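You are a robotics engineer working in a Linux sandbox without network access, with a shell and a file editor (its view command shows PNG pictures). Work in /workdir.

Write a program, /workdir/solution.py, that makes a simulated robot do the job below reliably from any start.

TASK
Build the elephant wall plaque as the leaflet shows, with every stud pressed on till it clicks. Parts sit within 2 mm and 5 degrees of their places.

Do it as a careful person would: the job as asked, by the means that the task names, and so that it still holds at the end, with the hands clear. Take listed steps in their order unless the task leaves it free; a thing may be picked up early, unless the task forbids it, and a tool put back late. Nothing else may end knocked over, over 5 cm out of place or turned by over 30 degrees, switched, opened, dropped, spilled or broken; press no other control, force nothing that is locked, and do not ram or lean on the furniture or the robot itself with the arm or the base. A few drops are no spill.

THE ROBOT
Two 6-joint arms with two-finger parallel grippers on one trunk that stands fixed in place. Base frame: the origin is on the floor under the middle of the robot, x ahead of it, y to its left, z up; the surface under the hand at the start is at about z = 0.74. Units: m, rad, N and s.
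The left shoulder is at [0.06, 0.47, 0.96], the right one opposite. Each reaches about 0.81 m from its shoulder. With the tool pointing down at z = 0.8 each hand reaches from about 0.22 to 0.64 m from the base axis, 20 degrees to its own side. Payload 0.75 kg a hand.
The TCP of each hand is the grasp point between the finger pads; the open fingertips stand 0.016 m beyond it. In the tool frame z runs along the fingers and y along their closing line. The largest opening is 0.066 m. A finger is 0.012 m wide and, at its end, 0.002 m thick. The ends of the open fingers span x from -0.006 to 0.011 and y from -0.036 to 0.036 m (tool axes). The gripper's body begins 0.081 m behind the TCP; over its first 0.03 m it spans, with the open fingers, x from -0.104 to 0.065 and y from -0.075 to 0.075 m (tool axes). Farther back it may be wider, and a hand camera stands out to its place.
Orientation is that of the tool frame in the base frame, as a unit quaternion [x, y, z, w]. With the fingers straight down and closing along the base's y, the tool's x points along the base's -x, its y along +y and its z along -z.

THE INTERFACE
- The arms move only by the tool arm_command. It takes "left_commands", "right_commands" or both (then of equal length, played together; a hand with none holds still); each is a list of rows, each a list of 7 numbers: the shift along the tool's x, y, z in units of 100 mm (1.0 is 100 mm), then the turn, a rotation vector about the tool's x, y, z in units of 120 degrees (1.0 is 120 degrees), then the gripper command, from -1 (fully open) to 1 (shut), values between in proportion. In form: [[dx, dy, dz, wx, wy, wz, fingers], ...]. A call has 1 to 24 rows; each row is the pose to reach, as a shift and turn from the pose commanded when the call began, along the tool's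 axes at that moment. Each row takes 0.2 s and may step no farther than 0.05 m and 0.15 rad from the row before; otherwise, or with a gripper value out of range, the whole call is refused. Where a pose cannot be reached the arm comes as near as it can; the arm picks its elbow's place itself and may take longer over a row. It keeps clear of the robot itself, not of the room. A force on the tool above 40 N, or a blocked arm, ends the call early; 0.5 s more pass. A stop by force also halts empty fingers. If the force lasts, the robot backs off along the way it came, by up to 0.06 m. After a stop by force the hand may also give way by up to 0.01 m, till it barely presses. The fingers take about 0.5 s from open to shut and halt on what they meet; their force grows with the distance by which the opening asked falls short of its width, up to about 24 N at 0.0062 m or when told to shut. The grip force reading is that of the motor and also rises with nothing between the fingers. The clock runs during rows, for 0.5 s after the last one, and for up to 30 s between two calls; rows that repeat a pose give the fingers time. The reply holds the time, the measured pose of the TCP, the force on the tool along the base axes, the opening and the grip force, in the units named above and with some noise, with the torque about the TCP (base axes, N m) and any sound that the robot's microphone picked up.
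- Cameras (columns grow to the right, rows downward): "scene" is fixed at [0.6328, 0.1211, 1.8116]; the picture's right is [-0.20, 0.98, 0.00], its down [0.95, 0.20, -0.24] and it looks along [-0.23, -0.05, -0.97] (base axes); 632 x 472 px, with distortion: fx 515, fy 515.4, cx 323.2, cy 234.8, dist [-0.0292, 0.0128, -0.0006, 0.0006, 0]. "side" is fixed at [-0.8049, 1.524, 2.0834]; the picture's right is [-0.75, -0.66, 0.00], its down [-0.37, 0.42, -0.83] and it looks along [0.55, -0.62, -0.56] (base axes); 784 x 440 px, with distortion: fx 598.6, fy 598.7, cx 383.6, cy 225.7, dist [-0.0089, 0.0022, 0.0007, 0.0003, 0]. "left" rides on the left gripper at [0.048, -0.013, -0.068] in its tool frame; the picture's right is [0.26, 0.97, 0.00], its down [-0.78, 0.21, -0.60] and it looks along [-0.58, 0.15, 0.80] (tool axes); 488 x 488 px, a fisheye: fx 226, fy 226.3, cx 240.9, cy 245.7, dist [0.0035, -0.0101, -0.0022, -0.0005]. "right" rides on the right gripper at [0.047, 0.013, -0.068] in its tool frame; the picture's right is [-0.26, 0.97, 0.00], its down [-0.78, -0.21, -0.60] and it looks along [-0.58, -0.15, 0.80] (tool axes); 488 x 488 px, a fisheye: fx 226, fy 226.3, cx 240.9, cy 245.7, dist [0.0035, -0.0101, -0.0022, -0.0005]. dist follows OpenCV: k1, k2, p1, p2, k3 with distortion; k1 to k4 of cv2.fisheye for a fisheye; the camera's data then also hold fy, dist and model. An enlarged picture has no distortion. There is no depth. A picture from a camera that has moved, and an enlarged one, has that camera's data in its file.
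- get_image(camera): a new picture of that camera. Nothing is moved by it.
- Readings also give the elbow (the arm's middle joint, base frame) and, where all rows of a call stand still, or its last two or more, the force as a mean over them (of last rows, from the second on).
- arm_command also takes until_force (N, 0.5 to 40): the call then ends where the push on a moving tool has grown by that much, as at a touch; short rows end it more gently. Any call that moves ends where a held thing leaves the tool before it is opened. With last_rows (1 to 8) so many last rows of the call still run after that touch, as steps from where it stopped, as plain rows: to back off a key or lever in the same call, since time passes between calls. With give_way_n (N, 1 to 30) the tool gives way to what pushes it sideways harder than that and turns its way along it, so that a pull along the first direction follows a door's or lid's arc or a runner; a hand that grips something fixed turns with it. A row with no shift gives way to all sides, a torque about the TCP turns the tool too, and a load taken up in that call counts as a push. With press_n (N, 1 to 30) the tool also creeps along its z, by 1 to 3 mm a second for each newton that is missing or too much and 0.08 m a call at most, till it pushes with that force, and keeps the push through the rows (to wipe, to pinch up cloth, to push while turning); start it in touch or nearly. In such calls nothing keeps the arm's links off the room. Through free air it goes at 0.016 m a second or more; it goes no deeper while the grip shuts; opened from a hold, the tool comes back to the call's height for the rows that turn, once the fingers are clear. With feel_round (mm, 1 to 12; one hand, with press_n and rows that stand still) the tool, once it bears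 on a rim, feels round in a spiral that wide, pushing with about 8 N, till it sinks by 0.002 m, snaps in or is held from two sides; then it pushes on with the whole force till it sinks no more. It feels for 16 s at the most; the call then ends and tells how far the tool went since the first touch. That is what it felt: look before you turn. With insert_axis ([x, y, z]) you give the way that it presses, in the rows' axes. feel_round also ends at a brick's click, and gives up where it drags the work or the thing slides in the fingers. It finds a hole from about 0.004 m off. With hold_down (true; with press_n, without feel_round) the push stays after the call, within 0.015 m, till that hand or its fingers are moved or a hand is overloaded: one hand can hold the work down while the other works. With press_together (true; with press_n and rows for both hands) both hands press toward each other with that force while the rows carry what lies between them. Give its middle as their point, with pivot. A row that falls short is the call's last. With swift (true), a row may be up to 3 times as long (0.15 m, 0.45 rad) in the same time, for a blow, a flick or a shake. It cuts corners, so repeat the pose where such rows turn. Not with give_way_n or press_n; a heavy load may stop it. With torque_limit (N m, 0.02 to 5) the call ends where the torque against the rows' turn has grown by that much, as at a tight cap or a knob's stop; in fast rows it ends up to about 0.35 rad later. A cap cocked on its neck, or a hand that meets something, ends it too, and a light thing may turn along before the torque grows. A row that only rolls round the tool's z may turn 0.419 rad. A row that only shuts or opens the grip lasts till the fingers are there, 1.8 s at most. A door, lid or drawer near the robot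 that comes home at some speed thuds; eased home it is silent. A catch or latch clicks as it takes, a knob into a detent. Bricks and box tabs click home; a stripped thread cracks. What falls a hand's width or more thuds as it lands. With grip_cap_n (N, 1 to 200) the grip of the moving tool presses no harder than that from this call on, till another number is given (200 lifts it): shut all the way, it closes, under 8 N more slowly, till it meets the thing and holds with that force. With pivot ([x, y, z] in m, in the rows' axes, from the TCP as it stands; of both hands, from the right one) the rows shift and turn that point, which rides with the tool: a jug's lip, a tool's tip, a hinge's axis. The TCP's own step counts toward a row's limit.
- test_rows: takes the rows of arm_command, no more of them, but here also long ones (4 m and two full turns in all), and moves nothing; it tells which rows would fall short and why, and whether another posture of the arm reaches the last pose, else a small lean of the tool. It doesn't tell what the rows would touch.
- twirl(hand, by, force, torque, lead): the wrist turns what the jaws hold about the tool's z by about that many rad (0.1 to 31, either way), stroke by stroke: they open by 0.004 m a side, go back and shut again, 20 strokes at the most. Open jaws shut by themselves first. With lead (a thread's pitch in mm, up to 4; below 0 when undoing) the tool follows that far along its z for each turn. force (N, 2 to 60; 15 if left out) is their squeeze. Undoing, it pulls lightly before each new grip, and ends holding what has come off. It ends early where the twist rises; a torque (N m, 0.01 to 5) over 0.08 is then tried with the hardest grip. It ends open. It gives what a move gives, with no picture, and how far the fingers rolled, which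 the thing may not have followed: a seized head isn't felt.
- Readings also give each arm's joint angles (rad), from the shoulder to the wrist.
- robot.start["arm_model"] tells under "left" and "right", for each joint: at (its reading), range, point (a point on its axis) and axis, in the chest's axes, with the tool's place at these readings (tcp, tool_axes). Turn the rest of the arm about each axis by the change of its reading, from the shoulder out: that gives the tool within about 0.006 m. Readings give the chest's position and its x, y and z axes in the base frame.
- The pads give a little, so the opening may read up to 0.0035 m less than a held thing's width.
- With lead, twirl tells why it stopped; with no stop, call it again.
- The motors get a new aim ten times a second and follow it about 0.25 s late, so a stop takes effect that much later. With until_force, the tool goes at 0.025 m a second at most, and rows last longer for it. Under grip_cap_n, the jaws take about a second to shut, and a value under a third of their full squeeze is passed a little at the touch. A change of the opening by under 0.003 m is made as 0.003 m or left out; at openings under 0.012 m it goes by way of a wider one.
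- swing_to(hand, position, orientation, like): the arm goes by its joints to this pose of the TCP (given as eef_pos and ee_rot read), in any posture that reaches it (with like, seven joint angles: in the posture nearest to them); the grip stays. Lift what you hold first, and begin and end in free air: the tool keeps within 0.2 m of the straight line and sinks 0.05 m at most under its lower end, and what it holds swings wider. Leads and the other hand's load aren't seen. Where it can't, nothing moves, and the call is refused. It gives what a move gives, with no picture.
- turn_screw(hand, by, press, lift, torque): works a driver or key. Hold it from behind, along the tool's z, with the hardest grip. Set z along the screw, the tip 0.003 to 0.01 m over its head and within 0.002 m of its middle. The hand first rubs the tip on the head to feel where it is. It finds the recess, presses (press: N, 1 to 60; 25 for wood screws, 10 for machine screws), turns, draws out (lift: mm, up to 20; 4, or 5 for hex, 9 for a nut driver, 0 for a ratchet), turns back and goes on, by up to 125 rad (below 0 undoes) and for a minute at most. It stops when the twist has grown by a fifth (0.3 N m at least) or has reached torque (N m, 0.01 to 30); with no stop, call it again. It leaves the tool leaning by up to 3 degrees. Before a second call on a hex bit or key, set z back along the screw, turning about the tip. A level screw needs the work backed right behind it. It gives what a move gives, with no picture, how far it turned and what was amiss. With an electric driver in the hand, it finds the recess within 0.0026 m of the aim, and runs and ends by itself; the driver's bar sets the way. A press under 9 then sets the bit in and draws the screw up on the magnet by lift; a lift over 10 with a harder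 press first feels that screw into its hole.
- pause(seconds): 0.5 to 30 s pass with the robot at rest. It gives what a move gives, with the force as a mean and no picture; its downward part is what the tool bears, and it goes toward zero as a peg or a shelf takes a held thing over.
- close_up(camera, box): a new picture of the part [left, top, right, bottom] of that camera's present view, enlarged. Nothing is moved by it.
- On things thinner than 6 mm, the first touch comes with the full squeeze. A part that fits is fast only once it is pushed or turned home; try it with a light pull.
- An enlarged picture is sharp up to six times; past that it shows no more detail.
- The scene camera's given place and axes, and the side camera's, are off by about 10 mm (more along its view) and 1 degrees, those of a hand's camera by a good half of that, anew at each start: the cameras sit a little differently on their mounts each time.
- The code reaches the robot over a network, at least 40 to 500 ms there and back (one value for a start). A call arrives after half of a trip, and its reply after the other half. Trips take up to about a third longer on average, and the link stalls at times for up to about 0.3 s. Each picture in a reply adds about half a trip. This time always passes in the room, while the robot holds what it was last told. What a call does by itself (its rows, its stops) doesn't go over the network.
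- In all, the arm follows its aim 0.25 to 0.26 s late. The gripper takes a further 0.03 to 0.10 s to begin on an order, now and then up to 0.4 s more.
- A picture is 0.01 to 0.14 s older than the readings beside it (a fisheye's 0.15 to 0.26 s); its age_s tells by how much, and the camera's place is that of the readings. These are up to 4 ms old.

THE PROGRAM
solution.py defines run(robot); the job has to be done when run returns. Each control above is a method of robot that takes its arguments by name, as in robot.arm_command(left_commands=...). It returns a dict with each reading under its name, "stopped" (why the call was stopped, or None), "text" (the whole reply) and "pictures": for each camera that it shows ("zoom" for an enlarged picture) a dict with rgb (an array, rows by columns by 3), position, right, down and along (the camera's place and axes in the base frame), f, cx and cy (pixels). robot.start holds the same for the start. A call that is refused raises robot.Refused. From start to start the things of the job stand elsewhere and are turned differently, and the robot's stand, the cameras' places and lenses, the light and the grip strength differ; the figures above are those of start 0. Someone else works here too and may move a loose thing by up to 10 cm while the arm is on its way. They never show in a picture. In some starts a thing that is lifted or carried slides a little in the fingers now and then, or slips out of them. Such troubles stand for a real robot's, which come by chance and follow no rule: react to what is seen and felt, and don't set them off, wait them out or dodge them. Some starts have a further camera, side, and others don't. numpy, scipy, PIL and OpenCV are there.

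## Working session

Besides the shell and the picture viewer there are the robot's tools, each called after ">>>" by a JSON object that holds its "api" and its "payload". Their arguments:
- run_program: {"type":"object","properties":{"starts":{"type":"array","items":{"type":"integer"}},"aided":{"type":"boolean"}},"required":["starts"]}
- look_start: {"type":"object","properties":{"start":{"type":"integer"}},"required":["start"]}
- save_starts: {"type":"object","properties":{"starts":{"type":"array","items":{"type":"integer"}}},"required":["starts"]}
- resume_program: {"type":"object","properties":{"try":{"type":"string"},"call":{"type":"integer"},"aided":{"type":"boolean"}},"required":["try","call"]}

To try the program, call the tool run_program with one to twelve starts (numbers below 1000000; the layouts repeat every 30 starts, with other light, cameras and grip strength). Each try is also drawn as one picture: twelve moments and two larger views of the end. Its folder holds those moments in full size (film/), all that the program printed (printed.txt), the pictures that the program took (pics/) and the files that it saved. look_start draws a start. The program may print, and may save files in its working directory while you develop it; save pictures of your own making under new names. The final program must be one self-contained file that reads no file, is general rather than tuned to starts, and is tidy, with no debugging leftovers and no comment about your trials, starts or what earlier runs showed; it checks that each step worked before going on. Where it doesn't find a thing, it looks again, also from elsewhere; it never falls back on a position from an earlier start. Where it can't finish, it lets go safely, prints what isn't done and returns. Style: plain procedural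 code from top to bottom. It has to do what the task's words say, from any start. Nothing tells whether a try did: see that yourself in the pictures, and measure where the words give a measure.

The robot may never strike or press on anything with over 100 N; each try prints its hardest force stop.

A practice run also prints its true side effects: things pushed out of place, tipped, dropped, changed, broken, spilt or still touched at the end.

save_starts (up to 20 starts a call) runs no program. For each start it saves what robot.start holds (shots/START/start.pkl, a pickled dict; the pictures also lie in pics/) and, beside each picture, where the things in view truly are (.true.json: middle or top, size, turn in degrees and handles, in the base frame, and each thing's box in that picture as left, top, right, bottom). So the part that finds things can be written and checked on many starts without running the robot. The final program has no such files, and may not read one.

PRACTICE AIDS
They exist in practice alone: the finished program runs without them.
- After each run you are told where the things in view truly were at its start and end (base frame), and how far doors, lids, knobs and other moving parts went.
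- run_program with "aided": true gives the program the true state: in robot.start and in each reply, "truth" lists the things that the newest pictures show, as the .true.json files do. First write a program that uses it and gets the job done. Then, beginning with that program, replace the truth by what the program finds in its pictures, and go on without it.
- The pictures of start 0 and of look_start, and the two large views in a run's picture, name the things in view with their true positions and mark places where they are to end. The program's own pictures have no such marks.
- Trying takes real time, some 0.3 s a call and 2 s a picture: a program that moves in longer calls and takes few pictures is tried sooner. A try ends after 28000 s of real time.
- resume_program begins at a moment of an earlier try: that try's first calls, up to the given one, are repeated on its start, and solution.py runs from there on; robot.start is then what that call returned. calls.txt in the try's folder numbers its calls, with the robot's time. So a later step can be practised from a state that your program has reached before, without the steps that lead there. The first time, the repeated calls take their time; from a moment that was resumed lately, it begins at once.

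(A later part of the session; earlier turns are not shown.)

View /tmp/a.png

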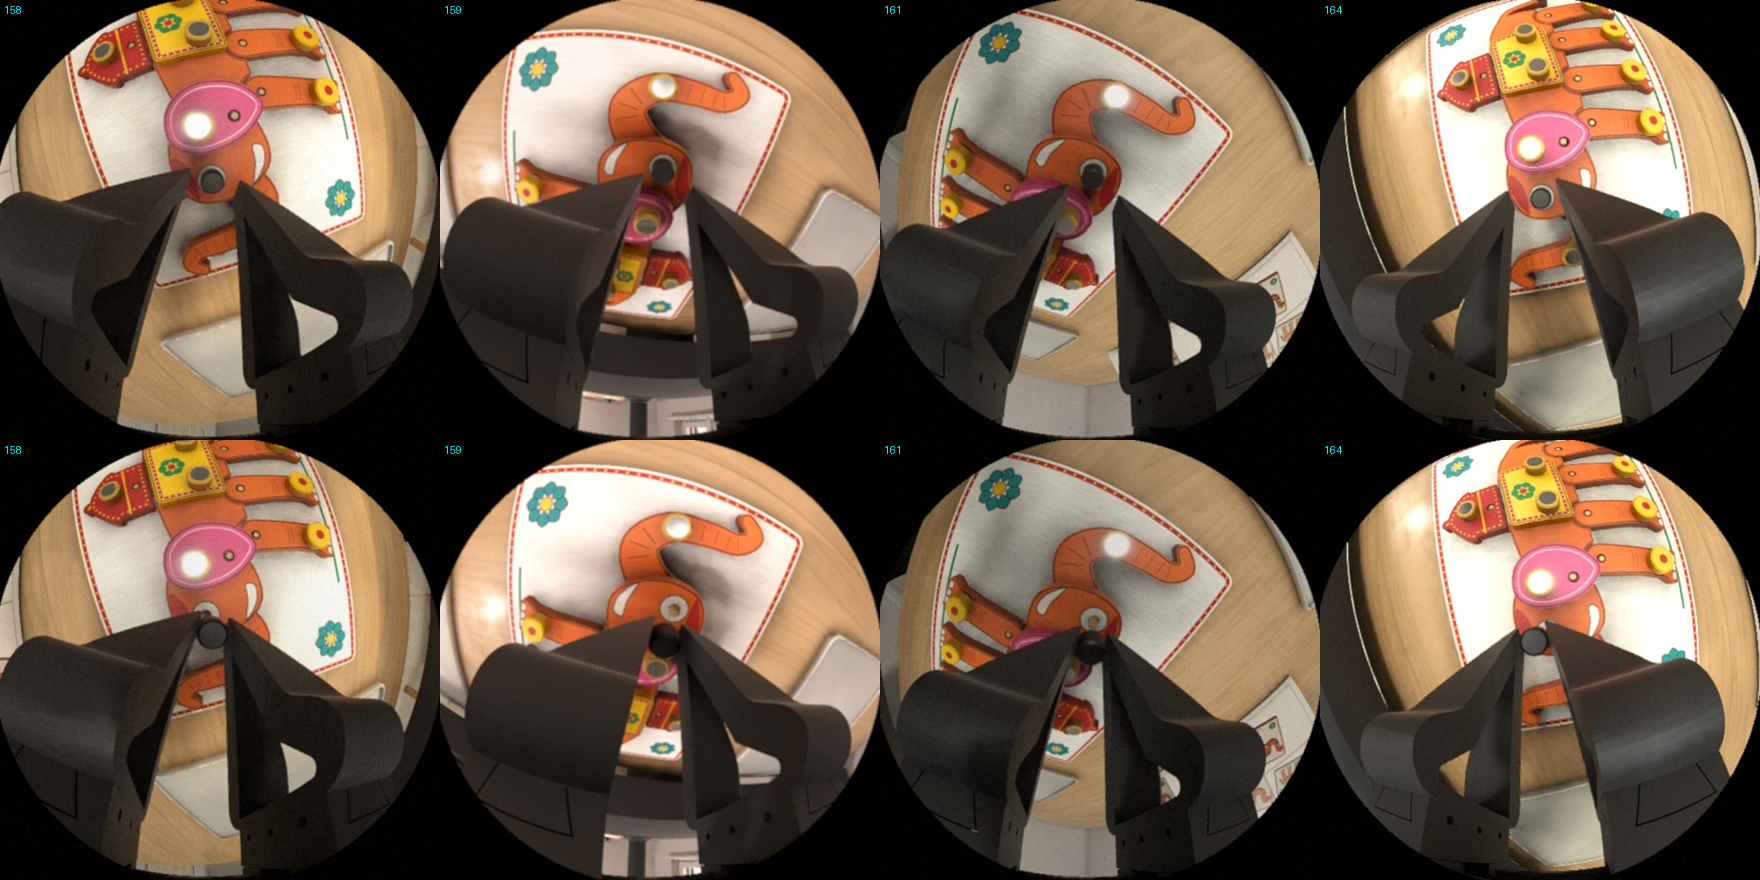

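```bash
cd /workdir && python - <<'E'
from PIL import Image, ImageDraw
import glob,os
S=Image.new('RGB',(3*600,2*450))
def key(f): return int(os.path.basename(f).split('_')[0])
for i,s in enumerate((159,161)):
    im=Image.open(sorted(glob.glob(f'runs/067_start{s}/film/*.png'))[-1]).convert('RGB').resize((600,450)); S.paste(im,(0,i*450))
for i,s in enumerate((158,164)):
    fs=sorted([f for f in glob.glob(f'runs/067_start{s}/pics/*.png') if f.endswith(('left.png','right.png'))],key=key)
    for j,f in enumerate((fs[-7],fs[-13])):
        im=Image.open(f).convert('RGB').resize((450,450)); ImageDraw.Draw(im).text((4,4),str(s),fill=(0,255,255)); S.paste(im,(620+j*560,i*450))
S.save('/tmp/a.png')
E
md5sum solution.py; grep -n "open(\|pickle\|import " solution.py
```

```text
665dac7eb5f4663fe3802fd2e7cf6194  solution.py
6:import cv2
7:import numpy as np
8:from numpy.lib.stride_tricks import sliding_window_view
9:from numpy.linalg import inv, norm
10:from scipy.optimize import least_squares
11:from scipy.spatial.transform import Rotation
```

View /tmp/a.png

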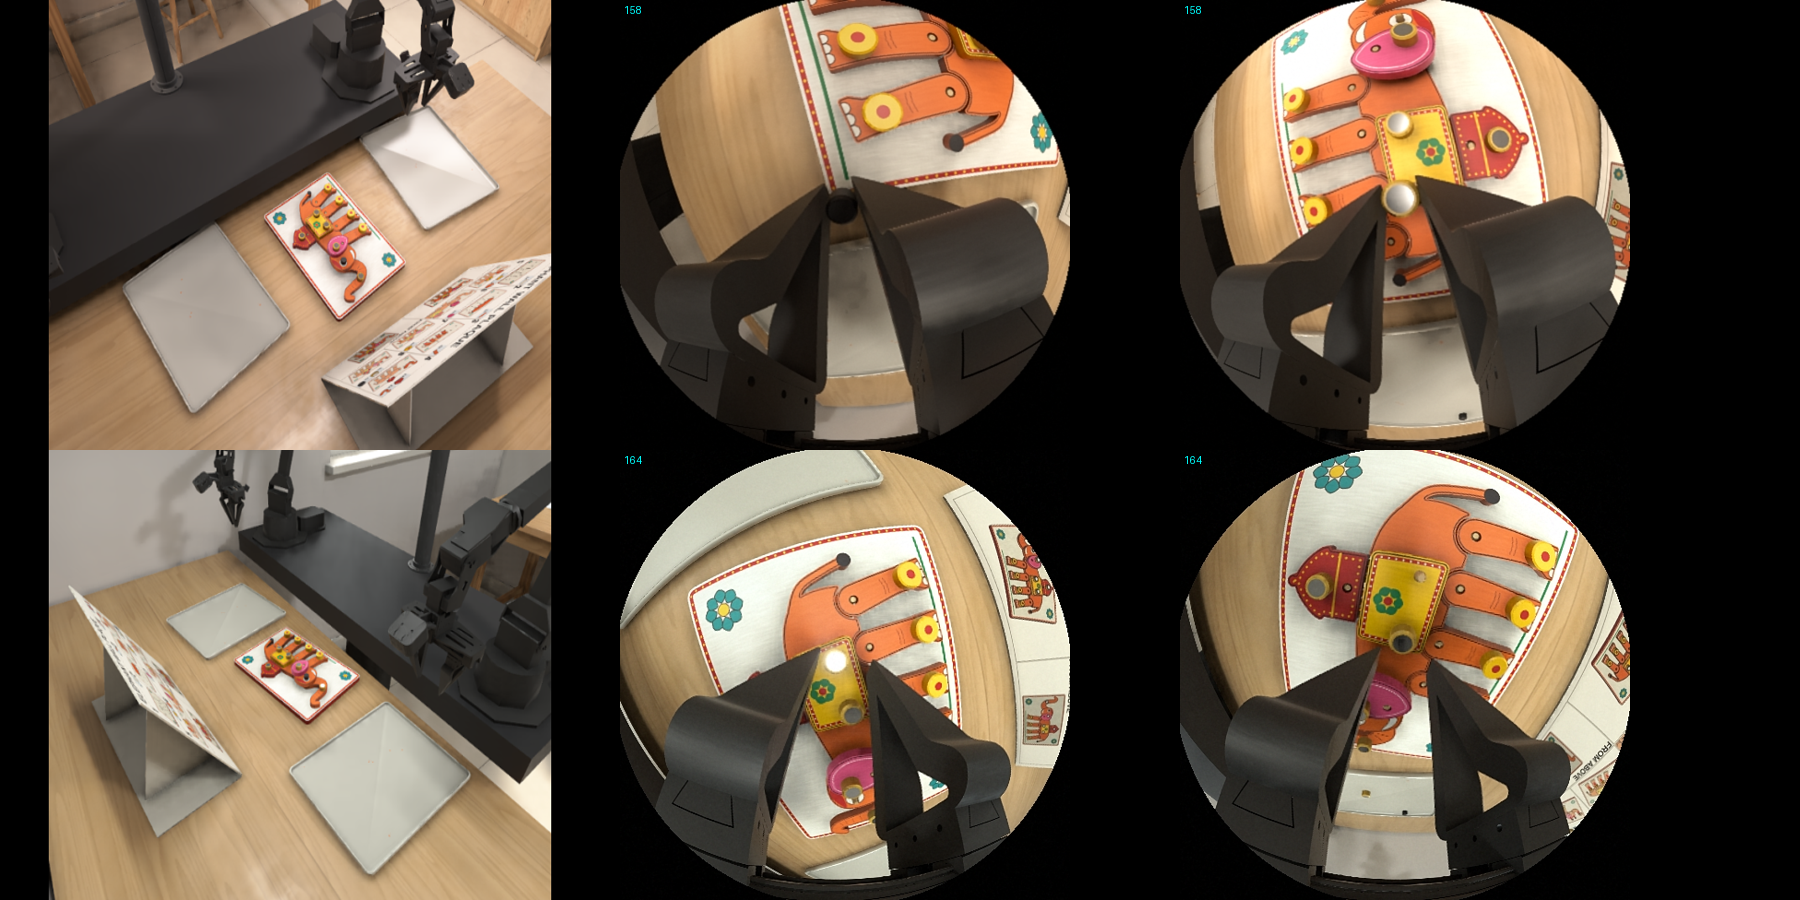

